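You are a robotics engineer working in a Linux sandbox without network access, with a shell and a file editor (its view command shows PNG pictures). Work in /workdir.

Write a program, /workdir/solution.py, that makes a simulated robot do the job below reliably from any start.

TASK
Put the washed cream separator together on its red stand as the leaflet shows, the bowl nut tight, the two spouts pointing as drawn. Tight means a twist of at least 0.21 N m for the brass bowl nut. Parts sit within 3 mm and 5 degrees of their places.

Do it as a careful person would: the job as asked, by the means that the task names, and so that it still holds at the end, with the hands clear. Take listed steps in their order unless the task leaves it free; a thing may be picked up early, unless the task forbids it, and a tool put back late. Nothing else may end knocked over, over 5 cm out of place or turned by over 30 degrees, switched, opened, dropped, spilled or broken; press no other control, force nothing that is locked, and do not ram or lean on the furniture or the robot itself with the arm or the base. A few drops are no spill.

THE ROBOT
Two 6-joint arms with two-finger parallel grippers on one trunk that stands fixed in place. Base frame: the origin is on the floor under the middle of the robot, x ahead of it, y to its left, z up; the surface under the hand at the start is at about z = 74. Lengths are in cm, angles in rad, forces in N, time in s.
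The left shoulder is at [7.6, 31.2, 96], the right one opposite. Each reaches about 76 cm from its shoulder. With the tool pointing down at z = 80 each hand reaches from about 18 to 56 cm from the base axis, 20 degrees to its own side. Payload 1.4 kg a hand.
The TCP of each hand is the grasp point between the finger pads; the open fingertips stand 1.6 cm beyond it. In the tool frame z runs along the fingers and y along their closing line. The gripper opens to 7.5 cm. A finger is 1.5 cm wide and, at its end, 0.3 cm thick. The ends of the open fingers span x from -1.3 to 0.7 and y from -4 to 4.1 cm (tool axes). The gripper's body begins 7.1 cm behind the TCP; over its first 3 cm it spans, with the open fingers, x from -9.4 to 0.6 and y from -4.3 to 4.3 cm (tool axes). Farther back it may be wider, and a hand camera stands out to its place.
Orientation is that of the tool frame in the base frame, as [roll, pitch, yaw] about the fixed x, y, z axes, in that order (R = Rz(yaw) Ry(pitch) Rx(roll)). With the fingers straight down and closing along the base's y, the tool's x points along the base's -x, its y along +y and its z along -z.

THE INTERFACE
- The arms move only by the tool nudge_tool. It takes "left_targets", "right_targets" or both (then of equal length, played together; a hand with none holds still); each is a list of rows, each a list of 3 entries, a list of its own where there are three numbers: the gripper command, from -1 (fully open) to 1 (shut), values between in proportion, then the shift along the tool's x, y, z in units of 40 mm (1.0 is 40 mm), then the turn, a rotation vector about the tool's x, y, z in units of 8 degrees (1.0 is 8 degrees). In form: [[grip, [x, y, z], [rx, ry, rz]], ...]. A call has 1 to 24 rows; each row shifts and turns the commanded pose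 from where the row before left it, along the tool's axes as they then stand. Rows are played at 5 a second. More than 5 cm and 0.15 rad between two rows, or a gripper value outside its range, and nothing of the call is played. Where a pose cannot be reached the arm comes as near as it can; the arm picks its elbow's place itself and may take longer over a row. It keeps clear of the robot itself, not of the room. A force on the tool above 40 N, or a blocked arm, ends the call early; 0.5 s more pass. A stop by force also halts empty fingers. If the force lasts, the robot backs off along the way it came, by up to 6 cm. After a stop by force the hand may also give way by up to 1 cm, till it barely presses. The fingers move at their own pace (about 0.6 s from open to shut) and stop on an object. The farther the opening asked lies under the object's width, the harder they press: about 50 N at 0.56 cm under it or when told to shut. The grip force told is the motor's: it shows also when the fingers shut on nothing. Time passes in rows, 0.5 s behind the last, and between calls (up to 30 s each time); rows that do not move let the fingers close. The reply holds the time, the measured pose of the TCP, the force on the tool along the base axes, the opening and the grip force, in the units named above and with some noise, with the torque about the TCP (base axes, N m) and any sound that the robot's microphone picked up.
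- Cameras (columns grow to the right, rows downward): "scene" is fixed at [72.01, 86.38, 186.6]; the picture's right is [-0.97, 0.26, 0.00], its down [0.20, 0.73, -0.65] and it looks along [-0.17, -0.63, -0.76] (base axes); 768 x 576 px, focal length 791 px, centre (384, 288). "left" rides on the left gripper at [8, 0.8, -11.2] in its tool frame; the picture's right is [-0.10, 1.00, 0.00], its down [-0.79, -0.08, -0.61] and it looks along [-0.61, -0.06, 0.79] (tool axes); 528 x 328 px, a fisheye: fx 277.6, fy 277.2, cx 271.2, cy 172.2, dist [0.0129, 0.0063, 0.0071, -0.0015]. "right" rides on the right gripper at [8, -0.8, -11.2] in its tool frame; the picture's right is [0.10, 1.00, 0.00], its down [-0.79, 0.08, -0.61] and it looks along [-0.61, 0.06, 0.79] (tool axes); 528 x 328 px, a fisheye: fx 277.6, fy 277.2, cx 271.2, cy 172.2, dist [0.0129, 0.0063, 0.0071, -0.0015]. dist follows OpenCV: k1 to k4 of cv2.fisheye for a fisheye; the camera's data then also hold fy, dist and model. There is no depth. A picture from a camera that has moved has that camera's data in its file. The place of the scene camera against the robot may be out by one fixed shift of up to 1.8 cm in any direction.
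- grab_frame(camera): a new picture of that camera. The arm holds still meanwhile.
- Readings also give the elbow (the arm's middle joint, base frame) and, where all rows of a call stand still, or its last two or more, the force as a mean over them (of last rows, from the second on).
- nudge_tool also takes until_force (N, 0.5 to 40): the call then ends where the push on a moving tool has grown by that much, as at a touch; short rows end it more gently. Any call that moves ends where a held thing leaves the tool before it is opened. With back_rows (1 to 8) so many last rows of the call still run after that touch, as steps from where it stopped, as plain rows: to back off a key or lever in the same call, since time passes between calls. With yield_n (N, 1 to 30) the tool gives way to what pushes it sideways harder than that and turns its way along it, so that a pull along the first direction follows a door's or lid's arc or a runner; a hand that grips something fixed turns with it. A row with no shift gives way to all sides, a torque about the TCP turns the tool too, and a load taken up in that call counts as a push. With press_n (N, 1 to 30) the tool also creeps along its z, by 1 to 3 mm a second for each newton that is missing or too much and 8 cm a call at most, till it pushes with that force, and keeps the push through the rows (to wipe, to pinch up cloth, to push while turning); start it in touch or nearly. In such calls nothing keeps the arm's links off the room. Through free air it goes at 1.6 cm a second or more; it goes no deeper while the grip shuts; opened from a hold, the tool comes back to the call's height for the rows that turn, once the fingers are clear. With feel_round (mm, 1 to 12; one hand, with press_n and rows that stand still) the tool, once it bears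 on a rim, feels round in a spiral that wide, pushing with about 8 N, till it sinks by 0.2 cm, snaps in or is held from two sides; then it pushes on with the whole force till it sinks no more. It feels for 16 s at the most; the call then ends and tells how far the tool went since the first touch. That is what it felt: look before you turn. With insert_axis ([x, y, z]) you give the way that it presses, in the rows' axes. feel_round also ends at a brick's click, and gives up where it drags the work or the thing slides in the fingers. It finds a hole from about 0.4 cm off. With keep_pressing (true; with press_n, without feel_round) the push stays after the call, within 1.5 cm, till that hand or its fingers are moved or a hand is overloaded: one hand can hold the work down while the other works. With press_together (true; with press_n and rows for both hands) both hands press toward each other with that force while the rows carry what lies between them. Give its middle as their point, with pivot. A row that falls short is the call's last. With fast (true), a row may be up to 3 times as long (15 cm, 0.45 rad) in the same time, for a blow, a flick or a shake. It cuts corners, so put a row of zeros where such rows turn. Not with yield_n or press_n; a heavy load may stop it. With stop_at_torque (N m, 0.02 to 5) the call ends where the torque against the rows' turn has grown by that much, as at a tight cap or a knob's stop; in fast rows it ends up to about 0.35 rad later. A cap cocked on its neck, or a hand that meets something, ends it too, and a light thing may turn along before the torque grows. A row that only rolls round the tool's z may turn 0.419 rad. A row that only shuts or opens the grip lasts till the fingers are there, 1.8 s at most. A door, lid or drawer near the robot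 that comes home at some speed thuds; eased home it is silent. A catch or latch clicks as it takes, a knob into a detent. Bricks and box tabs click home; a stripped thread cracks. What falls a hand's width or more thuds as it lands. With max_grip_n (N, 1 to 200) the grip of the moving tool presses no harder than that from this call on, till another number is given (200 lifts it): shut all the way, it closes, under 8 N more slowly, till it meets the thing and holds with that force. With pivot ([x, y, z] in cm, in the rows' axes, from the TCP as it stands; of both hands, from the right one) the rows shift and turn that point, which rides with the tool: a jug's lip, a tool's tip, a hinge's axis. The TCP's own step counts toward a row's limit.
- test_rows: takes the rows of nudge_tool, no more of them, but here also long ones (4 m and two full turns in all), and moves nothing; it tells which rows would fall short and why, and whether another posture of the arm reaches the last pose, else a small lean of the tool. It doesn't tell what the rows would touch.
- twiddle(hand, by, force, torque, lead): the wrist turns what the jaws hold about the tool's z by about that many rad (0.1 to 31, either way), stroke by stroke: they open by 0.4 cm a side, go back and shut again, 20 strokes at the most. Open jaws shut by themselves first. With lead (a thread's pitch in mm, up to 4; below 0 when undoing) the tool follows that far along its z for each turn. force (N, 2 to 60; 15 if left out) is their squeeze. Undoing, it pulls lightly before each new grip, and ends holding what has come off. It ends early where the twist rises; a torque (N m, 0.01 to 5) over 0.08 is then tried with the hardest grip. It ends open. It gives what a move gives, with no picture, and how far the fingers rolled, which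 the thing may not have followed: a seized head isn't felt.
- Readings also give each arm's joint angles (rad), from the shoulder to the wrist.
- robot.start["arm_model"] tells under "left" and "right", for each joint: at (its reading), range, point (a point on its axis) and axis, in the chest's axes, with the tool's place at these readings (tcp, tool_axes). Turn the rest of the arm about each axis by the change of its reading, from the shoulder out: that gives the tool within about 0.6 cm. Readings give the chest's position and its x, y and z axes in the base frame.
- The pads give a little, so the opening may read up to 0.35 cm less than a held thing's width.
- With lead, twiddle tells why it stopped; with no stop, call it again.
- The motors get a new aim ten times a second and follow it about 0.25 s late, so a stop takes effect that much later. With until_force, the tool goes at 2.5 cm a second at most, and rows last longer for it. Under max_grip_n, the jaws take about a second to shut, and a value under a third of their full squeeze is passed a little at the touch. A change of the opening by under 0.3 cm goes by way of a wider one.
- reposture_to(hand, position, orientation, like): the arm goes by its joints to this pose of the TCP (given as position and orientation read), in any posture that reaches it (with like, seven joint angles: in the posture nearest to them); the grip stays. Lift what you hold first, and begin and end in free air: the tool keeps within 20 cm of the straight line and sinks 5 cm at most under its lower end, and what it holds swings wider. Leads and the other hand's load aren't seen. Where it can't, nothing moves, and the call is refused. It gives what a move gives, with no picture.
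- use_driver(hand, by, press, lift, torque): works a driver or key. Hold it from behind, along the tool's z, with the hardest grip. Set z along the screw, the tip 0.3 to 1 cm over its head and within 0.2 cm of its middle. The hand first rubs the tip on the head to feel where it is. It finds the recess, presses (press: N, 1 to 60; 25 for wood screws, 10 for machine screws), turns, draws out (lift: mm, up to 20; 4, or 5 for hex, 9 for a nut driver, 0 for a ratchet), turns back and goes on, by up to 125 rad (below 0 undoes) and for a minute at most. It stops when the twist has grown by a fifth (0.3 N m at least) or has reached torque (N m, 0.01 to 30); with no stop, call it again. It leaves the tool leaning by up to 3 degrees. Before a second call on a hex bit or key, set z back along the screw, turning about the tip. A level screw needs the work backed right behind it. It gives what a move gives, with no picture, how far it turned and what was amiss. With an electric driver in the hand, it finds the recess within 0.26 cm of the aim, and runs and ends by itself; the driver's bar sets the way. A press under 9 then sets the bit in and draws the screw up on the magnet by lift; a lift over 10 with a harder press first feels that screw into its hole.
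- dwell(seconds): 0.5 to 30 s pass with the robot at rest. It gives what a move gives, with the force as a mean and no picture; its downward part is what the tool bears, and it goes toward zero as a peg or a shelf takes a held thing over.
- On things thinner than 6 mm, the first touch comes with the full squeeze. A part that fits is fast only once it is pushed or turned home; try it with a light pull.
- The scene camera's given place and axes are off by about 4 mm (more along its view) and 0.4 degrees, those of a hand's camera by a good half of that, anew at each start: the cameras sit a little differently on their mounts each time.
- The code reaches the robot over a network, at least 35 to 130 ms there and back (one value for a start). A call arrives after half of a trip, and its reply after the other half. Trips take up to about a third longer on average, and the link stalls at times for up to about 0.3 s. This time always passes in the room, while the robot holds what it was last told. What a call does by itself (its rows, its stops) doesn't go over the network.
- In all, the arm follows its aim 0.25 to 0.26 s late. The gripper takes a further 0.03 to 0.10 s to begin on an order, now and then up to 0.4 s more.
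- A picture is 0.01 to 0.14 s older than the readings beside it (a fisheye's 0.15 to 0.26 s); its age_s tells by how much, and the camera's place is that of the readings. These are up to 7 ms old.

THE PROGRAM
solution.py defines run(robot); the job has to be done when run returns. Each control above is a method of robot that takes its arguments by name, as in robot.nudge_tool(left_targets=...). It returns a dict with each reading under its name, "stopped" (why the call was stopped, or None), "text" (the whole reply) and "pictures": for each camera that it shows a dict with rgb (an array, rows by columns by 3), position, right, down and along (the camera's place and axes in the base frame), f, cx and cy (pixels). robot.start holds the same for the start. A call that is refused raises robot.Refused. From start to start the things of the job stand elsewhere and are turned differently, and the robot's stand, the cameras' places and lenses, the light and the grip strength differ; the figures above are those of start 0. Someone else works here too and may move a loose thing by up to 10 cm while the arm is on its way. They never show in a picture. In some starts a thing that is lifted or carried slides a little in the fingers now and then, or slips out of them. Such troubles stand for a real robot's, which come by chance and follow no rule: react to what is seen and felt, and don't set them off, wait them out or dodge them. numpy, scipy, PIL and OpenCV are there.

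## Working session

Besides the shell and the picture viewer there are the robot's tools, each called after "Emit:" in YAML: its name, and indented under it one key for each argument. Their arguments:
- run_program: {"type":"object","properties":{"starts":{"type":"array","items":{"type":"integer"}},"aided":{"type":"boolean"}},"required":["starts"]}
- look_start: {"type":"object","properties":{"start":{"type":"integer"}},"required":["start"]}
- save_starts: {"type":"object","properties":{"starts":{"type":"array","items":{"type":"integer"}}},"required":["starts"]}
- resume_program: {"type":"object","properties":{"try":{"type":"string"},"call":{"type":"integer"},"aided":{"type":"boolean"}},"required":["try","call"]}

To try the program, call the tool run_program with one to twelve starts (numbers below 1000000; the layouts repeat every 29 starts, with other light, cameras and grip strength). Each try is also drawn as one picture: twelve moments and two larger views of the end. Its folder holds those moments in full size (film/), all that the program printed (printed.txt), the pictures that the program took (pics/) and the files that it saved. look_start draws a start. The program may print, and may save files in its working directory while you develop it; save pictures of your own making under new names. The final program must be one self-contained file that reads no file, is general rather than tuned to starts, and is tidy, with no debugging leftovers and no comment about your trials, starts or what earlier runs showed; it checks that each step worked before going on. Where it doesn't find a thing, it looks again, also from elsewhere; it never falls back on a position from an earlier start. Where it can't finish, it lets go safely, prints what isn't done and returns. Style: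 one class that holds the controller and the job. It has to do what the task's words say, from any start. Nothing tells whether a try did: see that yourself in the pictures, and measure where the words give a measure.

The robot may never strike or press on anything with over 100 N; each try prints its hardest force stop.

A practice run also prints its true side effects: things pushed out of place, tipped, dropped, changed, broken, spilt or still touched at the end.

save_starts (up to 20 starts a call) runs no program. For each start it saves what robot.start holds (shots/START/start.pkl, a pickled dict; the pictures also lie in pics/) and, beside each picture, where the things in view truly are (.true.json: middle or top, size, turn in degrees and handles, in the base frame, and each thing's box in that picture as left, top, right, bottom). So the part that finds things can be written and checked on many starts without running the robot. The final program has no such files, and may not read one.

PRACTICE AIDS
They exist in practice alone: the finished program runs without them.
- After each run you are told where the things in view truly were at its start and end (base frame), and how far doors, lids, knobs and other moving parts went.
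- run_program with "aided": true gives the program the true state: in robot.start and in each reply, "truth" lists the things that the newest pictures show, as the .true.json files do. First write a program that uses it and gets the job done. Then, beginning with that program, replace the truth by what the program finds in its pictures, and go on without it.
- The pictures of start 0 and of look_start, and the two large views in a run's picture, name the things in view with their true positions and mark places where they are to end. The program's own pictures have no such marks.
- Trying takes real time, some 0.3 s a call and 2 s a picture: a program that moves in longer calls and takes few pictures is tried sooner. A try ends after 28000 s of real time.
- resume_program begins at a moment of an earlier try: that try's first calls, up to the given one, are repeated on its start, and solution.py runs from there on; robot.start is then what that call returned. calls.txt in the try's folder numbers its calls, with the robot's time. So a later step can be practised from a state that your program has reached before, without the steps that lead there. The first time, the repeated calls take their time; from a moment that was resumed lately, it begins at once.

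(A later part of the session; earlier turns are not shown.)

Emit:
run_program:
  starts: [13,26,10,1,5,8,9,11,14,15,17,19]
  aided: true

```text
start 13: the program ran to its end; ended at 1387 s after 743 calls; force stops 0; side effects: none; picture: runs/030_start13/film.png
truly, at the start (base frame, cm): bowl base middle [73.7, 12.0, 78.4], turned -5.0 degrees; black sealing ring middle [43.9, 8.6, 75.6], turned -90.0 degrees; disc holder middle [39.6, -0.8, 76.3], turned -168.0 degrees; silver disc middle [40.9, 44.3, 77.7], turned -83.0 degrees; silver disc middle [42.0, 36.0, 77.7], turned -83.0 degrees; silver disc middle [44.1, 19.3, 77.7], turned -83.0 degrees; silver disc middle [49.2, 45.3, 77.7], turned -83.0 degrees; silver disc middle [50.3, 37.0, 77.7], turned -83.0 degrees; silver disc middle [51.4, 28.7, 77.7], turned -83.0 degrees; brass disc middle [43.0, 27.6, 78.2], turned -83.0 degrees; bowl hood middle [63.5, 21.1, 77.0], turned 167.0 degrees; white milk spout middle [67.7, 40.3, 77.3], turned 129.0 degrees; yellow cream spout middle [43.9, -21.6, 76.0], turned 84.0 degrees; blue float chamber middle [66.0, -9.5, 75.8], turned -90.0 degrees; orange float middle [72.0, 2.0, 75.0], turned 122.0 degrees; milk tank middle [71.5, -25.5, 78.2], turned -90.0 degrees
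truly, at the end (base frame, cm): bowl base middle [58.0, 7.9, 86.2], turned -17.0 degrees; white milk spout middle [58.0, 10.9, 84.3], turned 89.0 degrees; yellow cream spout middle [58.2, 5.2, 89.0], turned -88.0 degrees; blue float chamber middle [58.0, 8.1, 92.2], turned -75.0 degrees; orange float middle [72.0, 2.1, 75.0], turned 122.0 degrees; milk tank middle [71.5, -25.5, 78.2], turned -90.0 degrees; black tank stopper middle [52.4, 20.3, 80.1], turned -83.0 degrees; brass bowl nut middle [58.0, 7.9, 89.7], turned -40.0 degrees; white mailer left front ear middle [42.0, -60.4, 74.1], turned to -0.0 degrees (shut 90.0, open 0.0); white mailer front wall middle [41.9, -72.0, 74.1], turned to -0.0 degrees (shut 90.0, open 0.0); white mailer left wall top middle [51.5, -54.8, 74.1], turned to 0.0 degrees (shut 90.0, open 0.0); white mailer left inner wall middle [51.5, -50.8, 74.1], turned to 0.0 degrees (shut 90.0, open 0.0); white mailer left outer wall middle [51.5, -58.9, 74.1], turned to -0.0 degrees (shut 90.0, open 0.0); peg board middle [46.7, 32.3, 76.5], turned -83.0 degrees
truly, parts that move: white mailer left front ear turns from 90 (shut) to 0 (open) degrees: -0 at the start, -0 to -0 on the way, -0 at the end; white mailer front wall turns from 90 (shut) to 0 (open) degrees: -0 at the start, -0 to -0 on the way, -0 at the end; white mailer left wall top turns from 90 (shut) to 0 (open) degrees: 0 at the start, 0 to 0 on the way, 0 at the end; white mailer left inner wall turns from 90 (shut) to 0 (open) degrees: 0 at the start, 0 to 0 on the way, 0 at the end; white mailer left outer wall turns from 90 (shut) to 0 (open) degrees: -0 at the start, -0 to -0 on the way, -0 at the end
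Trying again: the white spout points another way than it seemed.
Trying again: no hand can reach the float.
Trying again: no hand can reach the float.
Trying again: no hand can reach the float.
Trying again: no hand can reach the float.
Trying again: no hand can reach the float.
Trying again: no hand can reach the float.
Trying again: no hand can reach the float.
Trying again: no hand can reach the float.
Trying again: no hand can reach the float.
Stopped: the float could not be fitted. Not done: float, tank, plug.
calls 743 real 2284 cpu 206 MB 354

start 26: the program ran to its end; ended at 1174 s after 624 calls; force stops 0; side effects: none; picture: runs/030_start26/film.png
truly, at the start (base frame, cm): bowl base middle [51.7, -46.8, 78.4], turned -5.0 degrees; black sealing ring middle [27.1, -22.3, 75.6], turned -131.0 degrees; disc holder middle [20.4, -28.3, 76.3], turned -143.0 degrees; silver disc middle [53.6, 3.0, 77.7], turned -134.0 degrees; silver disc middle [47.8, -3.1, 77.7], turned -134.0 degrees; silver disc middle [36.2, -15.2, 77.7], turned -134.0 degrees; silver disc middle [59.7, -2.8, 77.7], turned -134.0 degrees; silver disc middle [53.9, -8.9, 77.7], turned -134.0 degrees; silver disc middle [48.1, -14.9, 77.7], turned -134.0 degrees; brass disc middle [42.0, -9.1, 78.2], turned -134.0 degrees; bowl hood middle [60.3, -38.4, 77.0], turned -134.0 degrees; white milk spout middle [65.4, -20.6, 77.3], turned -20.0 degrees; yellow cream spout middle [16.4, -48.0, 76.0], turned -172.0 degrees; blue float chamber middle [37.6, -55.4, 75.8], turned -21.0 degrees; orange float middle [26.0, -36.2, 75.0], turned -38.0 degrees; milk tank middle [28.4, -73.7, 78.2], turned -134.0 degrees
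truly, at the end (base frame, cm): bowl base middle [39.6, -35.3, 86.2], turned 5.0 degrees; black sealing ring middle [39.6, -35.4, 82.8], turned 136.0 degrees; bowl hood middle [39.5, -35.4, 86.1], turned -156.0 degrees; white milk spout middle [41.6, -33.3, 84.3], turned 45.0 degrees; yellow cream spout middle [37.6, -37.3, 89.0], turned -135.0 degrees; blue float chamber middle [39.7, -35.4, 92.2], turned 10.0 degrees; orange float middle [39.7, -35.4, 92.4], turned 32.0 degrees; milk tank middle [39.6, -35.3, 97.6], turned -85.0 degrees; black tank stopper middle [39.7, -35.3, 99.1], turned -143.0 degrees; brass bowl nut middle [39.6, -35.3, 89.7], turned -179.0 degrees; blue cold pack middle [8.8, -71.8, 74.8], turned -51.0 degrees; white mailer left inner wall middle [-6.6, -72.3, 74.1], turned to 0.0 degrees (shut 90.0, open 0.0); green sample flask middle [8.7, -85.5, 74.9], turned -127.0 degrees; ring rest middle [27.2, -22.3, 74.7], turned -132.0 degrees; white mailer left wall top middle [-9.4, -75.2, 74.1], turned to 0.0 degrees (shut 90.0, open 0.0)
truly, parts that move: white mailer left inner wall turns from 90 (shut) to 0 (open) degrees: 0 at the start, 0 to 0 on the way, 0 at the end; white mailer left outer wall turns from 90 (shut) to 0 (open) degrees: -0 at the start, -0 to -0 on the way, -0 at the end; white mailer left front ear turns from 90 (shut) to 0 (open) degrees: -0 at the start, -0 to -0 on the way, -0 at the end; white mailer left wall top turns from 90 (shut) to 0 (open) degrees: 0 at the start, 0 to 0 on the way, 0 at the end; white mailer left back ear turns from 90 (shut) to 0 (open) degrees: 0 at the start, 0 to 0 on the way, 0 at the end; white mailer left lid wing turns from 90 (shut) to 0 (open) degrees: 0 at the start, 0 to 0 on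 the way, 0 at the end
Trying again: the yellow spout points another way than it seemed.
The cream separator is put together.
calls 624 real 1969 cpu 160 MB 327

start 10: the program ran to its end; ended at 1338 s after 751 calls; force stops 0; side effects: none; picture: runs/030_start10/film.png
truly, at the start (base frame, cm): bowl base middle [58.2, 27.7, 78.4], turned 12.0 degrees; black sealing ring middle [39.9, 8.1, 75.6], turned -95.0 degrees; disc holder middle [62.9, 5.2, 76.3], turned -164.0 degrees; silver disc middle [40.2, 45.6, 77.7], turned -98.0 degrees; silver disc middle [39.0, 37.3, 77.7], turned -98.0 degrees; silver disc middle [36.7, 20.7, 77.7], turned -98.0 degrees; silver disc middle [48.5, 44.5, 77.7], turned -98.0 degrees; silver disc middle [47.4, 36.2, 77.7], turned -98.0 degrees; silver disc middle [46.2, 27.8, 77.7], turned -98.0 degrees; brass disc middle [37.9, 29.0, 78.2], turned -98.0 degrees; bowl hood middle [68.4, 24.4, 77.0], turned 81.0 degrees; white milk spout middle [64.0, 41.9, 77.3], turned -20.0 degrees; yellow cream spout middle [40.9, -30.8, 76.0], turned 124.0 degrees; blue float chamber middle [58.0, -6.6, 75.8], turned -85.0 degrees; orange float middle [71.9, 3.7, 75.0], turned 49.0 degrees; milk tank middle [72.0, -28.5, 78.2], turned -1.0 degrees
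truly, at the end (base frame, cm): white milk spout middle [53.1, 10.9, 84.3], turned 90.0 degrees; yellow cream spout middle [52.9, 5.2, 89.0], turned -92.0 degrees; blue float chamber middle [52.9, 8.0, 92.2], turned -73.0 degrees; milk tank middle [52.9, 8.0, 97.6], turned 26.0 degrees; black tank stopper middle [52.8, 8.0, 99.1], turned -112.0 degrees; white mailer left front ear middle [37.0, -60.4, 74.1], turned to -0.0 degrees (shut 90.0, open 0.0); white mailer front wall middle [36.9, -72.0, 74.1], turned to -0.0 degrees (shut 90.0, open 0.0); white mailer left wall top middle [46.5, -54.8, 74.1], turned to 0.0 degrees (shut 90.0, open 0.0); white mailer left inner wall middle [46.5, -50.8, 74.1], turned to 0.0 degrees (shut 90.0, open 0.0); white mailer left outer wall middle [46.5, -58.9, 74.1], turned to -0.0 degrees (shut 90.0, open 0.0); peg board middle [42.6, 32.6, 76.5], turned -98.0 degrees; white mailer middle [46.5, -72.0, 74.1], turned -90.0 degrees; white mailer right front ear middle [37.0, -83.7, 74.1], turned to -0.0 degrees (shut 90.0, open 0.0); wooden linen tray middle [50.0, 69.0, 75.7], turned -90.0 degrees
truly, parts that move: white mailer left front ear turns from 90 (shut) to 0 (open) degrees: -0 at the start, -0 to -0 on the way, -0 at the end; white mailer front wall turns from 90 (shut) to 0 (open) degrees: -0 at the start, -0 to -0 on the way, -0 at the end; white mailer left wall top turns from 90 (shut) to 0 (open) degrees: 0 at the start, 0 to 0 on the way, 0 at the end; white mailer left inner wall turns from 90 (shut) to 0 (open) degrees: 0 at the start, 0 to 0 on the way, 0 at the end; white mailer left outer wall turns from 90 (shut) to 0 (open) degrees: -0 at the start, -0 to -0 on the way, -0 at the end; white mailer right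 front ear turns from 90 (shut) to 0 (open) degrees: -0 at the start, -0 to -0 on the way, -0 at the end; white mailer left back ear turns from 90 (shut) to 0 (open) degrees: 0 at the start, 0 to 0 on the way, 0 at the end; white mailer left lid wing turns from 90 (shut) to 0 (open) degrees: 0 at the start, 0 to 0 on the way, 0 at the end
The cream separator is put together.
calls 751 real 2090 cpu 179 MB 336

start 1: the program ran to its end; ended at 1477 s after 818 calls; force stops 0; side effects: none; picture: runs/030_start1/film.png
truly, at the start (base frame, cm): bowl base middle [52.8, 20.6, 78.4], turned -69.0 degrees; black sealing ring middle [34.7, 3.7, 75.6], turned -95.0 degrees; disc holder middle [36.7, -8.0, 76.3], turned -74.0 degrees; silver disc middle [30.1, 38.8, 77.7], turned -81.0 degrees; silver disc middle [31.4, 30.5, 77.7], turned -81.0 degrees; silver disc middle [34.0, 13.9, 77.7], turned -81.0 degrees; silver disc middle [38.4, 40.1, 77.7], turned -81.0 degrees; silver disc middle [39.7, 31.8, 77.7], turned -81.0 degrees; silver disc middle [41.0, 23.5, 77.7], turned -81.0 degrees; brass disc middle [32.7, 22.2, 78.2], turned -81.0 degrees; bowl hood middle [65.1, 17.1, 77.0], turned 23.0 degrees; white milk spout middle [62.0, 37.0, 77.3], turned -15.0 degrees; yellow cream spout middle [35.0, -27.2, 76.0], turned 85.0 degrees; blue float chamber middle [64.1, 3.0, 75.8], turned 9.0 degrees; orange float middle [50.0, -11.3, 75.0], turned -92.0 degrees; milk tank middle [57.6, -27.8, 78.2], turned -55.0 degrees
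truly, at the end (base frame, cm): white milk spout middle [48.0, 5.8, 84.3], turned 89.0 degrees; yellow cream spout middle [47.9, 0.0, 89.0], turned -91.0 degrees; blue float chamber middle [48.0, 2.9, 92.2], turned -9.0 degrees; milk tank middle [48.1, 3.0, 97.6], turned 5.0 degrees; black tank stopper middle [48.2, 2.9, 99.1], turned -88.0 degrees; white mailer left front ear middle [32.0, -65.4, 74.1], turned to -0.0 degrees (shut 90.0, open 0.0); white mailer left inner wall middle [41.5, -55.8, 74.1], turned to 0.0 degrees (shut 90.0, open 0.0); white mailer left wall top middle [41.5, -59.8, 74.1], turned to 0.0 degrees (shut 90.0, open 0.0); white mailer left outer wall middle [41.5, -63.9, 74.1], turned to -0.0 degrees (shut 90.0, open 0.0); white mailer front wall middle [31.8, -77.0, 74.1], turned to -0.0 degrees (shut 90.0, open 0.0); wooden linen tray middle [45.0, 64.0, 75.7], turned -90.0 degrees; peg board middle [36.2, 27.0, 76.5], turned -81.0 degrees; white mailer middle [41.5, -77.0, 74.1], turned -90.0 degrees; blue cold pack middle [52.0, -44.5, 74.8], turned -6.0 degrees; white mailer left back ear middle [51.0, -65.4, 74.1], turned to 0.0 degrees (shut 90.0, open 0.0)
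truly, parts that move: white mailer left inner wall turns from 90 (shut) to 0 (open) degrees: 0 at the start, 0 to 0 on the way, 0 at the end; white mailer left front ear turns from 90 (shut) to 0 (open) degrees: -0 at the start, -0 to -0 on the way, -0 at the end; white mailer left wall top turns from 90 (shut) to 0 (open) degrees: 0 at the start, 0 to 0 on the way, 0 at the end; white mailer left outer wall turns from 90 (shut) to 0 (open) degrees: -0 at the start, -0 to -0 on the way, -0 at the end; white mailer front wall turns from 90 (shut) to 0 (open) degrees: -0 at the start, -0 to -0 on the way, -0 at the end; white mailer left back ear turns from 90 (shut) to 0 (open) degrees: 0 at the start, 0 to 0 on the way, 0 at the end
Trying again: the ring has slipped out of the fingers.
The cream separator is put together.
calls 818 real 2304 cpu 177 MB 338

start 5: the program ran to its end; ended at 1429 s after 794 calls; force stops 1, the hardest at 42 N; side effects: none; picture: runs/030_start5/film.png
truly, at the start (base frame, cm): bowl base middle [48.2, -12.8, 78.4], turned 62.0 degrees; black sealing ring middle [31.8, 5.8, 75.6], turned -80.0 degrees; disc holder middle [32.8, -5.8, 76.3], turned 18.0 degrees; silver disc middle [30.4, 40.9, 77.7], turned -89.0 degrees; silver disc middle [30.5, 32.5, 77.7], turned -89.0 degrees; silver disc middle [30.9, 15.7, 77.7], turned -89.0 degrees; silver disc middle [38.8, 41.1, 77.7], turned -89.0 degrees; silver disc middle [38.9, 32.7, 77.7], turned -89.0 degrees; silver disc middle [39.1, 24.3, 77.7], turned -89.0 degrees; brass disc middle [30.7, 24.1, 78.2], turned -89.0 degrees; bowl hood middle [60.6, 5.4, 77.0], turned -150.0 degrees; white milk spout middle [54.9, 28.0, 77.3], turned 89.0 degrees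; yellow cream spout middle [38.1, -32.6, 76.0], turned 10.0 degrees; blue float chamber middle [62.6, -13.6, 75.8], turned 77.0 degrees; orange float middle [52.9, -26.3, 75.0], turned -127.0 degrees; milk tank middle [70.0, -33.3, 78.2], turned -8.0 degrees
truly, at the end (base frame, cm): white milk spout middle [48.1, 5.7, 84.3], turned 89.0 degrees; yellow cream spout middle [48.1, 0.1, 89.0], turned -88.0 degrees; blue float chamber middle [48.1, 2.9, 92.2], turned 98.0 degrees; milk tank middle [48.1, 2.8, 97.6], turned 25.0 degrees; black tank stopper middle [48.1, 2.7, 99.1], turned -99.0 degrees; white mailer left front ear middle [32.0, -65.4, 74.1], turned to -0.0 degrees (shut 90.0, open 0.0); white mailer left inner wall middle [41.5, -55.8, 74.1], turned to 0.0 degrees (shut 90.0, open 0.0); white mailer left wall top middle [41.5, -59.8, 74.1], turned to 0.0 degrees (shut 90.0, open 0.0); white mailer left outer wall middle [41.5, -63.9, 74.1], turned to -0.0 degrees (shut 90.0, open 0.0); white mailer front wall middle [31.8, -77.0, 74.1], turned to -0.0 degrees (shut 90.0, open 0.0); wooden linen tray middle [45.0, 64.0, 75.7], turned -90.0 degrees; peg board middle [34.8, 28.4, 76.5], turned -89.0 degrees; white mailer middle [41.5, -77.0, 74.1], turned -90.0 degrees; blue cold pack middle [52.0, -44.5, 74.8], turned -6.0 degrees; white mailer left back ear middle [51.0, -65.4, 74.1], turned to 0.0 degrees (shut 90.0, open 0.0)
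truly, parts that move: white mailer left inner wall turns from 90 (shut) to 0 (open) degrees: 0 at the start, 0 to 0 on the way, 0 at the end; white mailer left wall top turns from 90 (shut) to 0 (open) degrees: 0 at the start, 0 to 0 on the way, 0 at the end; white mailer left outer wall turns from 90 (shut) to 0 (open) degrees: -0 at the start, -0 to -0 on the way, -0 at the end; white mailer left front ear turns from 90 (shut) to 0 (open) degrees: -0 at the start, -0 to -0 on the way, -0 at the end; white mailer front wall turns from 90 (shut) to 0 (open) degrees: -0 at the start, -0 to -0 on the way, -0 at the end; white mailer left back ear turns from 90 (shut) to 0 (open) degrees: 0 at the start, 0 to 0 on the way, 0 at the end; white mailer left lid wing turns from 90 (shut) to 0 (open) degrees: 0 at the start, 0 to 0 on the way, 0 at the end
Trying again: the holder has slid down in the fingers.
Trying again: the float is not where it was.
The cream separator is put together.
calls 794 real 2427 cpu 169 MB 309

start 8: the program ran to its end; ended at 1357 s after 801 calls; force stops 0; side effects: none; picture: runs/030_start8/film.png
truly, at the start (base frame, cm): bowl base middle [65.6, 24.9, 78.4], turned 14.0 degrees; black sealing ring middle [43.9, 9.3, 75.6], turned -88.0 degrees; disc holder middle [47.6, -1.0, 76.3], turned 151.0 degrees; silver disc middle [39.9, 44.2, 77.7], turned -84.0 degrees; silver disc middle [40.7, 35.8, 77.7], turned -84.0 degrees; silver disc middle [42.3, 19.1, 77.7], turned -84.0 degrees; silver disc middle [48.3, 45.0, 77.7], turned -84.0 degrees; silver disc middle [49.1, 36.6, 77.7], turned -84.0 degrees; silver disc middle [49.9, 28.3, 77.7], turned -84.0 degrees; brass disc middle [41.5, 27.5, 78.2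], turned -84.0 degrees; bowl hood middle [71.3, 13.0, 77.0], turned -178.0 degrees; white milk spout middle [69.1, 41.9, 77.3], turned 65.0 degrees; yellow cream spout middle [46.0, -33.3, 76.0], turned -92.0 degrees; blue float chamber middle [68.0, -5.8, 75.8], turned -78.0 degrees; orange float middle [57.7, -18.6, 75.0], turned 157.0 degrees; milk tank middle [80.6, -25.3, 78.2], turned -109.0 degrees
truly, at the end (base frame, cm): white milk spout middle [58.0, 10.8, 84.3], turned 91.0 degrees; yellow cream spout middle [58.2, 5.0, 89.0], turned -86.0 degrees; blue float chamber middle [58.0, 8.0, 92.2], turned -58.0 degrees; milk tank middle [58.0, 8.0, 97.6], turned -78.0 degrees; black tank stopper middle [57.9, 8.0, 99.1], turned -102.0 degrees; white mailer left front ear middle [42.0, -60.4, 74.1], turned to -0.0 degrees (shut 90.0, open 0.0); white mailer front wall middle [41.9, -72.0, 74.1], turned to -0.0 degrees (shut 90.0, open 0.0); white mailer left wall top middle [51.5, -54.8, 74.1], turned to 0.0 degrees (shut 90.0, open 0.0); white mailer left inner wall middle [51.5, -50.8, 74.1], turned to 0.0 degrees (shut 90.0, open 0.0); white mailer left outer wall middle [51.5, -58.9, 74.1], turned to -0.0 degrees (shut 90.0, open 0.0); peg board middle [45.3, 32.1, 76.5], turned -84.0 degrees
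truly, parts that move: white mailer left front ear turns from 90 (shut) to 0 (open) degrees: -0 at the start, -0 to -0 on the way, -0 at the end; white mailer front wall turns from 90 (shut) to 0 (open) degrees: -0 at the start, -0 to -0 on the way, -0 at the end; white mailer left wall top turns from 90 (shut) to 0 (open) degrees: 0 at the start, 0 to 0 on the way, 0 at the end; white mailer left inner wall turns from 90 (shut) to 0 (open) degrees: 0 at the start, 0 to 0 on the way, 0 at the end; white mailer left outer wall turns from 90 (shut) to 0 (open) degrees: -0 at the start, -0 to -0 on the way, -0 at the end; white mailer left back ear turns from 90 (shut) to 0 (open) degrees: 0 at the start, 0 to 0 on the way, 0 at the end; white mailer left lid wing turns from 90 (shut) to 0 (open) degrees: 0 at the start, 0 to 0 on the way, 0 at the end
Trying again: the fingers missed the tank.
Trying again: the fingers missed the tank.
Trying again: the tank has slipped out of the fingers.
Trying again: the fingers missed the tank.
The cream separator is put together.
calls 801 real 2306 cpu 174 MB 369

start 9: the program ran to its end; ended at 1599 s after 897 calls; force stops 0; side effects: none; picture: runs/030_start9/film.png
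truly, at the start (base frame, cm): bowl base middle [58.5, 1.8, 78.4], turned 13.0 degrees; black sealing ring middle [38.9, -8.4, 75.6], turned -80.0 degrees; disc holder middle [41.9, -20.7, 76.3], turned -136.0 degrees; silver disc middle [34.8, 30.9, 77.7], turned -91.0 degrees; silver disc middle [34.6, 22.5, 77.7], turned -91.0 degrees; silver disc middle [34.2, 5.7, 77.7], turned -91.0 degrees; silver disc middle [43.2, 30.7, 77.7], turned -91.0 degrees; silver disc middle [43.0, 22.3, 77.7], turned -91.0 degrees; silver disc middle [42.8, 13.9, 77.7], turned -91.0 degrees; brass disc middle [34.4, 14.1, 78.2], turned -91.0 degrees; bowl hood middle [70.8, -0.7, 77.0], turned 9.0 degrees; white milk spout middle [58.8, 22.0, 77.3], turned 144.0 degrees; yellow cream spout middle [40.4, -45.5, 76.0], turned -52.0 degrees; blue float chamber middle [66.8, -13.1, 75.8], turned -11.0 degrees; orange float middle [53.1, -19.5, 75.0], turned 177.0 degrees; milk tank middle [77.1, -40.1, 78.2], turned 13.0 degrees
truly, at the end (base frame, cm): bowl base middle [52.9, -7.0, 86.2], turned 4.0 degrees; bowl hood middle [52.9, -7.1, 86.1], turned 32.0 degrees; white milk spout middle [52.9, -4.3, 84.3], turned 90.0 degrees; yellow cream spout middle [52.9, -10.0, 89.0], turned -89.0 degrees; blue float chamber middle [52.8, -7.0, 92.2], turned 4.0 degrees; orange float middle [52.6, -6.9, 92.4], turned 126.0 degrees; milk tank middle [52.8, -6.9, 97.6], turned -7.0 degrees; black tank stopper middle [52.8, -7.0, 99.1], turned -113.0 degrees; brass bowl nut middle [52.9, -7.0, 89.7], turned -111.0 degrees; white mailer left front ear middle [37.0, -75.4, 74.1], turned to -0.0 degrees (shut 90.0, open 0.0); wooden linen tray middle [50.0, 54.0, 75.7], turned -90.0 degrees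; white mailer left inner wall middle [46.5, -65.8, 74.1], turned to 0.0 degrees (shut 90.0, open 0.0); white mailer left wall top middle [46.5, -69.8, 74.1], turned to 0.0 degrees (shut 90.0, open 0.0); white mailer left outer wall middle [46.5, -73.9, 74.1], turned to -0.0 degrees (shut 90.0, open 0.0)
truly, parts that move: white mailer left inner wall turns from 90 (shut) to 0 (open) degrees: 0 at the start, 0 to 0 on the way, 0 at the end; white mailer left wall top turns from 90 (shut) to 0 (open) degrees: 0 at the start, 0 to 0 on the way, 0 at the end; white mailer left front ear turns from 90 (shut) to 0 (open) degrees: -0 at the start, -0 to -0 on the way, -0 at the end; white mailer left outer wall turns from 90 (shut) to 0 (open) degrees: -0 at the start, -0 to -0 on the way, -0 at the end; white mailer left back ear turns from 90 (shut) to 0 (open) degrees: 0 at the start, 0 to 0 on the way, 0 at the end; white mailer left lid wing turns from 90 (shut) to 0 (open) degrees: 0 at the start, 0 to 0 on the way, 0 at the end
Trying again: the hood has slipped out of the fingers.
Trying again: the nut is not where it was.
Trying again: the fingers missed the tank.
Trying again: the fingers missed the tank.
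The cream separator is put together.
calls 897 real 2630 cpu 200 MB 344

start 11: the program ran to its end; ended at 1364 s after 785 calls; force stops 0; side effects: none; picture: runs/030_start11/film.png
truly, at the start (base frame, cm): bowl base middle [69.3, 2.6, 78.4], turned -92.0 degrees; black sealing ring middle [39.2, 3.9, 75.6], turned -84.0 degrees; disc holder middle [37.2, -5.7, 76.3], turned -91.0 degrees; silver disc middle [36.7, 40.0, 77.7], turned -88.0 degrees; silver disc middle [36.9, 31.6, 77.7], turned -88.0 degrees; silver disc middle [37.5, 14.8, 77.7], turned -88.0 degrees; silver disc middle [45.0, 40.3, 77.7], turned -88.0 degrees; silver disc middle [45.3, 31.9, 77.7], turned -88.0 degrees; silver disc middle [45.6, 23.5, 77.7], turned -88.0 degrees; brass disc middle [37.2, 23.2, 78.2], turned -88.0 degrees; bowl hood middle [70.0, 13.5, 77.0], turned -72.0 degrees; white milk spout middle [61.8, 31.0, 77.3], turned 123.0 degrees; yellow cream spout middle [43.6, -18.3, 76.0], turned -9.0 degrees; blue float chamber middle [69.1, -10.4, 75.8], turned -73.0 degrees; orange float middle [45.0, -6.2, 75.0], turned 94.0 degrees; milk tank middle [64.3, -28.7, 78.2], turned -83.0 degrees
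truly, at the end (base frame, cm): white milk spout middle [53.0, 5.7, 84.3], turned 91.0 degrees; yellow cream spout middle [53.0, -0.1, 89.0], turned -88.0 degrees; blue float chamber middle [52.9, 2.8, 92.2], turned -79.0 degrees; milk tank middle [52.9, 2.9, 97.6], turned -76.0 degrees; black tank stopper middle [52.9, 2.9, 99.1], turned -103.0 degrees; white mailer left front ear middle [37.0, -65.4, 74.1], turned to -0.0 degrees (shut 90.0, open 0.0); white mailer left inner wall middle [46.5, -55.8, 74.1], turned to 0.0 degrees (shut 90.0, open 0.0); white mailer left wall top middle [46.5, -59.8, 74.1], turned to 0.0 degrees (shut 90.0, open 0.0); white mailer front wall middle [36.8, -77.0, 74.1], turned to -0.0 degrees (shut 90.0, open 0.0); white mailer left outer wall middle [46.5, -63.9, 74.1], turned to -0.0 degrees (shut 90.0, open 0.0); wooden linen tray middle [50.0, 64.0, 75.7], turned -90.0 degrees; peg board middle [41.3, 27.5, 76.5], turned -88.0 degrees
truly, parts that move: white mailer left front ear turns from 90 (shut) to 0 (open) degrees: -0 at the start, -0 to -0 on the way, -0 at the end; white mailer left inner wall turns from 90 (shut) to 0 (open) degrees: 0 at the start, 0 to 0 on the way, 0 at the end; white mailer left wall top turns from 90 (shut) to 0 (open) degrees: 0 at the start, 0 to 0 on the way, 0 at the end; white mailer front wall turns from 90 (shut) to 0 (open) degrees: -0 at the start, -0 to -0 on the way, -0 at the end; white mailer left outer wall turns from 90 (shut) to 0 (open) degrees: -0 at the start, -0 to -0 on the way, -0 at the end; white mailer left lid wing turns from 90 (shut) to 0 (open) degrees: 0 at the start, 0 to 0 on the way, 0 at the end; white mailer left back ear turns from 90 (shut) to 0 (open) degrees: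 0 at the start, 0 to 0 on the way, 0 at the end
Trying again: the nut has slipped out of the fingers.
Not sitting right: chamber.
calls 785 real 2398 cpu 185 MB 352

start 14: the program ran to its end; ended at 1258 s after 671 calls; force stops 0; side effects: none; picture: runs/030_start14/film.png
truly, at the start (base frame, cm): bowl base middle [69.3, 0.4, 78.4], turned -92.0 degrees; black sealing ring middle [35.5, -10.0, 75.6], turned -91.0 degrees; disc holder middle [39.7, -38.9, 76.3], turned -63.0 degrees; silver disc middle [36.2, 24.7, 77.7], turned -88.0 degrees; silver disc middle [36.5, 16.3, 77.7], turned -88.0 degrees; silver disc middle [37.0, -0.5, 77.7], turned -88.0 degrees; silver disc middle [44.6, 25.0, 77.7], turned -88.0 degrees; silver disc middle [44.8, 16.6, 77.7], turned -88.0 degrees; silver disc middle [45.1, 8.2, 77.7], turned -88.0 degrees; brass disc middle [36.7, 7.9, 78.2], turned -88.0 degrees; bowl hood middle [67.5, -10.2, 77.0], turned 158.0 degrees; white milk spout middle [60.4, 18.4, 77.3], turned -102.0 degrees; yellow cream spout middle [43.9, -53.4, 76.0], turned -91.0 degrees; blue float chamber middle [67.2, -27.1, 75.8], turned -141.0 degrees; orange float middle [51.5, -26.7, 75.0], turned 22.0 degrees; milk tank middle [64.9, -45.7, 78.2], turned -91.0 degrees
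truly, at the end (base frame, cm): bowl hood middle [53.0, -12.0, 86.1], turned 127.0 degrees; white milk spout middle [53.0, -9.1, 84.3], turned 91.0 degrees; yellow cream spout middle [53.1, -14.7, 89.0], turned -87.0 degrees; blue float chamber middle [52.9, -12.0, 92.2], turned -98.0 degrees; milk tank middle [53.0, -12.1, 97.6], turned -61.0 degrees; black tank stopper middle [53.1, -12.1, 99.1], turned -68.0 degrees; brass bowl nut middle [52.9, -12.0, 89.7], turned -139.0 degrees; wooden linen tray middle [50.0, 49.0, 75.7], turned -90.0 degrees; white mailer left front ear middle [37.0, -80.4, 74.1], turned to -0.0 degrees (shut 90.0, open 0.0); white mailer left inner wall middle [46.5, -70.8, 74.1], turned to 0.0 degrees (shut 90.0, open 0.0); white mailer left wall top middle [46.5, -74.8, 74.1], turned to 0.0 degrees (shut 90.0, open 0.0)
truly, parts that move: white mailer left front ear turns from 90 (shut) to 0 (open) degrees: -0 at the start, -0 to -0 on the way, -0 at the end; white mailer left inner wall turns from 90 (shut) to 0 (open) degrees: 0 at the start, 0 to 0 on the way, 0 at the end; white mailer left wall top turns from 90 (shut) to 0 (open) degrees: 0 at the start, 0 to 0 on the way, 0 at the end; white mailer left outer wall turns from 90 (shut) to 0 (open) degrees: -0 at the start, -0 to -0 on the way, -0 at the end; white mailer left back ear turns from 90 (shut) to 0 (open) degrees: 0 at the start, 0 to 0 on the way, 0 at the end; white mailer left lid wing turns from 90 (shut) to 0 (open) degrees: 0 at the start, 0 to 0 on the way, 0 at the end
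The cream separator is put together.
calls 671 real 2027 cpu 165 MB 373

start 15: the program ran to its end; ended at 1377 s after 778 calls; force stops 0; side effects: none; picture: runs/030_start15/film.png
truly, at the start (base frame, cm): bowl base middle [65.9, 16.4, 78.4], turned 79.0 degrees; black sealing ring middle [38.8, 3.2, 75.6], turned -92.0 degrees; disc holder middle [38.7, -7.4, 76.3], turned 110.0 degrees; silver disc middle [36.6, 39.9, 77.7], turned -91.0 degrees; silver disc middle [36.4, 31.5, 77.7], turned -91.0 degrees; silver disc middle [36.2, 14.7, 77.7], turned -91.0 degrees; silver disc middle [45.0, 39.8, 77.7], turned -91.0 degrees; silver disc middle [44.8, 31.4, 77.7], turned -91.0 degrees; silver disc middle [44.7, 23.0, 77.7], turned -91.0 degrees; brass disc middle [36.3, 23.1, 78.2], turned -91.0 degrees; bowl hood middle [71.2, 6.1, 77.0], turned -108.0 degrees; white milk spout middle [63.7, 33.2, 77.3], turned 128.0 degrees; yellow cream spout middle [41.7, -29.0, 76.0], turned 56.0 degrees; blue float chamber middle [60.8, -13.1, 75.8], turned 97.0 degrees; orange float middle [48.5, -11.7, 75.0], turned 100.0 degrees; milk tank middle [66.8, -30.5, 78.2], turned -95.0 degrees
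truly, at the end (base frame, cm): white milk spout middle [53.2, 5.8, 84.3], turned 86.0 degrees; yellow cream spout middle [53.1, 0.0, 89.0], turned -89.0 degrees; blue float chamber middle [53.1, 3.0, 92.2], turned 123.0 degrees; milk tank middle [53.0, 3.0, 97.6], turned -89.0 degrees; black tank stopper middle [52.9, 3.0, 99.1], turned -100.0 degrees; white mailer left front ear middle [37.0, -65.4, 74.1], turned to -0.0 degrees (shut 90.0, open 0.0); white mailer left inner wall middle [46.5, -55.8, 74.1], turned to 0.0 degrees (shut 90.0, open 0.0); white mailer left wall top middle [46.5, -59.8, 74.1], turned to 0.0 degrees (shut 90.0, open 0.0); white mailer front wall middle [36.8, -77.0, 74.1], turned to -0.0 degrees (shut 90.0, open 0.0); white mailer left outer wall middle [46.5, -63.9, 74.1], turned to -0.0 degrees (shut 90.0, open 0.0); wooden linen tray middle [50.0, 64.0, 75.7], turned -90.0 degrees; peg board middle [40.6, 27.2, 76.5], turned -91.0 degrees
truly, parts that move: white mailer left front ear turns from 90 (shut) to 0 (open) degrees: -0 at the start, -0 to -0 on the way, -0 at the end; white mailer left inner wall turns from 90 (shut) to 0 (open) degrees: 0 at the start, 0 to 0 on the way, 0 at the end; white mailer left wall top turns from 90 (shut) to 0 (open) degrees: 0 at the start, 0 to 0 on the way, 0 at the end; white mailer front wall turns from 90 (shut) to 0 (open) degrees: -0 at the start, -0 to -0 on the way, -0 at the end; white mailer left outer wall turns from 90 (shut) to 0 (open) degrees: -0 at the start, -0 to -0 on the way, -0 at the end; white mailer left back ear turns from 90 (shut) to 0 (open) degrees: 0 at the start, 0 to 0 on the way, 0 at the end; white mailer left lid wing turns from 90 (shut) to 0 (open) degrees: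 0 at the start, 0 to 0 on the way, 0 at the end
Trying again: the base is not where it was.
Trying again: the hood has slipped out of the fingers.
Trying again: the white spout has slipped out of the fingers.
The cream separator is put together.
calls 778 real 2288 cpu 184 MB 355

start 17: the program ran to its end; ended at 1667 s after 986 calls; force stops 0; side effects: none; picture: runs/030_start17/film.png
truly, at the start (base frame, cm): bowl base middle [54.1, 20.3, 78.4], turned -175.0 degrees; black sealing ring middle [34.6, 6.3, 75.6], turned -89.0 degrees; disc holder middle [35.8, -9.3, 76.3], turned -31.0 degrees; silver disc middle [36.2, 41.5, 77.7], turned -89.0 degrees; silver disc middle [36.3, 33.1, 77.7], turned -89.0 degrees; silver disc middle [36.5, 16.3, 77.7], turned -89.0 degrees; silver disc middle [44.6, 41.5, 77.7], turned -89.0 degrees; silver disc middle [44.7, 33.1, 77.7], turned -89.0 degrees; silver disc middle [44.8, 24.7, 77.7], turned -89.0 degrees; brass disc middle [36.4, 24.7, 78.2], turned -89.0 degrees; bowl hood middle [64.8, 15.3, 77.0], turned -23.0 degrees; white milk spout middle [62.1, 36.5, 77.3], turned -117.0 degrees; yellow cream spout middle [43.5, -39.9, 76.0], turned -85.0 degrees; blue float chamber middle [68.5, 2.7, 75.8], turned 86.0 degrees; orange float middle [57.7, -16.1, 75.0], turned -49.0 degrees; milk tank middle [82.3, -32.8, 78.2], turned 151.0 degrees
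truly, at the end (base frame, cm): white milk spout middle [53.0, 5.7, 84.3], turned 90.0 degrees; yellow cream spout middle [52.9, 0.0, 89.0], turned -89.0 degrees; blue float chamber middle [52.9, 2.8, 92.2], turned 75.0 degrees; milk tank middle [53.0, 2.7, 97.6], turned 140.0 degrees; black tank stopper middle [53.0, 2.7, 99.1], turned -95.0 degrees; white mailer left front ear middle [37.0, -65.4, 74.1], turned to -0.0 degrees (shut 90.0, open 0.0); white mailer left inner wall middle [46.5, -55.8, 74.1], turned to 0.0 degrees (shut 90.0, open 0.0); wooden linen tray middle [50.0, 64.0, 75.7], turned -90.0 degrees; white mailer left wall top middle [46.5, -59.8, 74.1], turned to 0.0 degrees (shut 90.0, open 0.0); white mailer front wall middle [36.8, -77.0, 74.1], turned to -0.0 degrees (shut 90.0, open 0.0); white mailer left outer wall middle [46.5, -63.9, 74.1], turned to -0.0 degrees (shut 90.0, open 0.0); peg board middle [40.5, 28.9, 76.5], turned -89.0 degrees
truly, parts that move: white mailer left front ear turns from 90 (shut) to 0 (open) degrees: -0 at the start, -0 to -0 on the way, -0 at the end; white mailer left inner wall turns from 90 (shut) to 0 (open) degrees: 0 at the start, 0 to 0 on the way, 0 at the end; white mailer left wall top turns from 90 (shut) to 0 (open) degrees: 0 at the start, 0 to 0 on the way, 0 at the end; white mailer front wall turns from 90 (shut) to 0 (open) degrees: -0 at the start, -0 to -0 on the way, -0 at the end; white mailer left outer wall turns from 90 (shut) to 0 (open) degrees: -0 at the start, -0 to -0 on the way, -0 at the end; white mailer left back ear turns from 90 (shut) to 0 (open) degrees: 0 at the start, 0 to 0 on the way, 0 at the end; white mailer left lid wing turns from 90 (shut) to 0 (open) degrees: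 0 at the start, 0 to 0 on the way, 0 at the end; white mailer tuck flap turns from 90 (shut) to 0 (open) degrees: -0 at the start, -0 to -0 on the way, -0 at the end
Trying again: the tank is not where it was.
Trying again: the right arm stopped on its way.
Trying again: the tank is not where it was.
Trying again: the tank is not where it was.
Trying again: the tank is not where it was.
Trying again: the tank is not where it was.
Trying again: the tank is not where it was.
The cream separator is put together.
calls 986 real 2685 cpu 249 MB 354

start 19: the program ran to its end; ended at 1376 s after 848 calls; force stops 0; side effects: none; picture: runs/030_start19/film.png
truly, at the start (base frame, cm): bowl base middle [73.4, 29.1, 78.4], turned -1.0 degrees; black sealing ring middle [39.0, 3.3, 75.6], turned -74.0 degrees; disc holder middle [34.6, -6.6, 76.3], turned -74.0 degrees; silver disc middle [37.3, 40.6, 77.7], turned -90.0 degrees; silver disc middle [37.3, 32.2, 77.7], turned -90.0 degrees; silver disc middle [37.3, 15.4, 77.7], turned -90.0 degrees; silver disc middle [45.7, 40.6, 77.7], turned -90.0 degrees; silver disc middle [45.7, 32.2, 77.7], turned -90.0 degrees; silver disc middle [45.7, 23.8, 77.7], turned -90.0 degrees; brass disc middle [37.3, 23.8, 78.2], turned -90.0 degrees; bowl hood middle [64.4, 12.1, 77.0], turned -46.0 degrees; white milk spout middle [58.6, 36.8, 77.3], turned 89.0 degrees; yellow cream spout middle [39.8, -29.9, 76.0], turned -41.0 degrees; blue float chamber middle [67.7, -13.1, 75.8], turned -164.0 degrees; orange float middle [45.8, -12.4, 75.0], turned 92.0 degrees; milk tank middle [74.2, -32.9, 78.2], turned -6.0 degrees
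truly, at the end (base frame, cm): white milk spout middle [52.9, 5.7, 84.3], turned 92.0 degrees; yellow cream spout middle [53.0, 0.0, 89.0], turned -89.0 degrees; blue float chamber middle [52.9, 2.9, 92.2], turned -141.0 degrees; milk tank middle [53.0, 3.0, 97.6], turned 50.0 degrees; black tank stopper middle [53.0, 2.9, 99.1], turned -94.0 degrees; white mailer left front ear middle [37.0, -65.4, 74.1], turned to -0.0 degrees (shut 90.0, open 0.0); white mailer left inner wall middle [46.5, -55.8, 74.1], turned to 0.0 degrees (shut 90.0, open 0.0); white mailer left wall top middle [46.5, -59.8, 74.1], turned to 0.0 degrees (shut 90.0, open 0.0); white mailer front wall middle [36.8, -77.0, 74.1], turned to -0.0 degrees (shut 90.0, open 0.0); white mailer left outer wall middle [46.5, -63.9, 74.1], turned to -0.0 degrees (shut 90.0, open 0.0); wooden linen tray middle [50.0, 64.0, 75.7], turned -90.0 degrees; peg board middle [41.5, 28.0, 76.5], turned -90.0 degrees
truly, parts that move: white mailer left inner wall turns from 90 (shut) to 0 (open) degrees: 0 at the start, 0 to 0 on the way, 0 at the end; white mailer left outer wall turns from 90 (shut) to 0 (open) degrees: -0 at the start, -0 to -0 on the way, -0 at the end; white mailer left wall top turns from 90 (shut) to 0 (open) degrees: 0 at the start, 0 to 0 on the way, 0 at the end; white mailer left back ear turns from 90 (shut) to 0 (open) degrees: 0 at the start, 0 to 0 on the way, 0 at the end; white mailer left front ear turns from 90 (shut) to 0 (open) degrees: -0 at the start, -0 to -0 on the way, -0 at the end; white mailer front wall turns from 90 (shut) to 0 (open) degrees: -0 at the start, -0 to -0 on the way, -0 at the end; white mailer left lid wing turns from 90 (shut) to 0 (open) degrees: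 0 at the start, 0 to 0 on the way, 0 at the end; white mailer lid turns from 90 (shut) to 0 (open) degrees: -0 at the start, -0 to -0 on the way, -0 at the end
Trying again: the right arm stopped on its way.
The cream separator is put together.
calls 848 real 2427 cpu 168 MB 347
```

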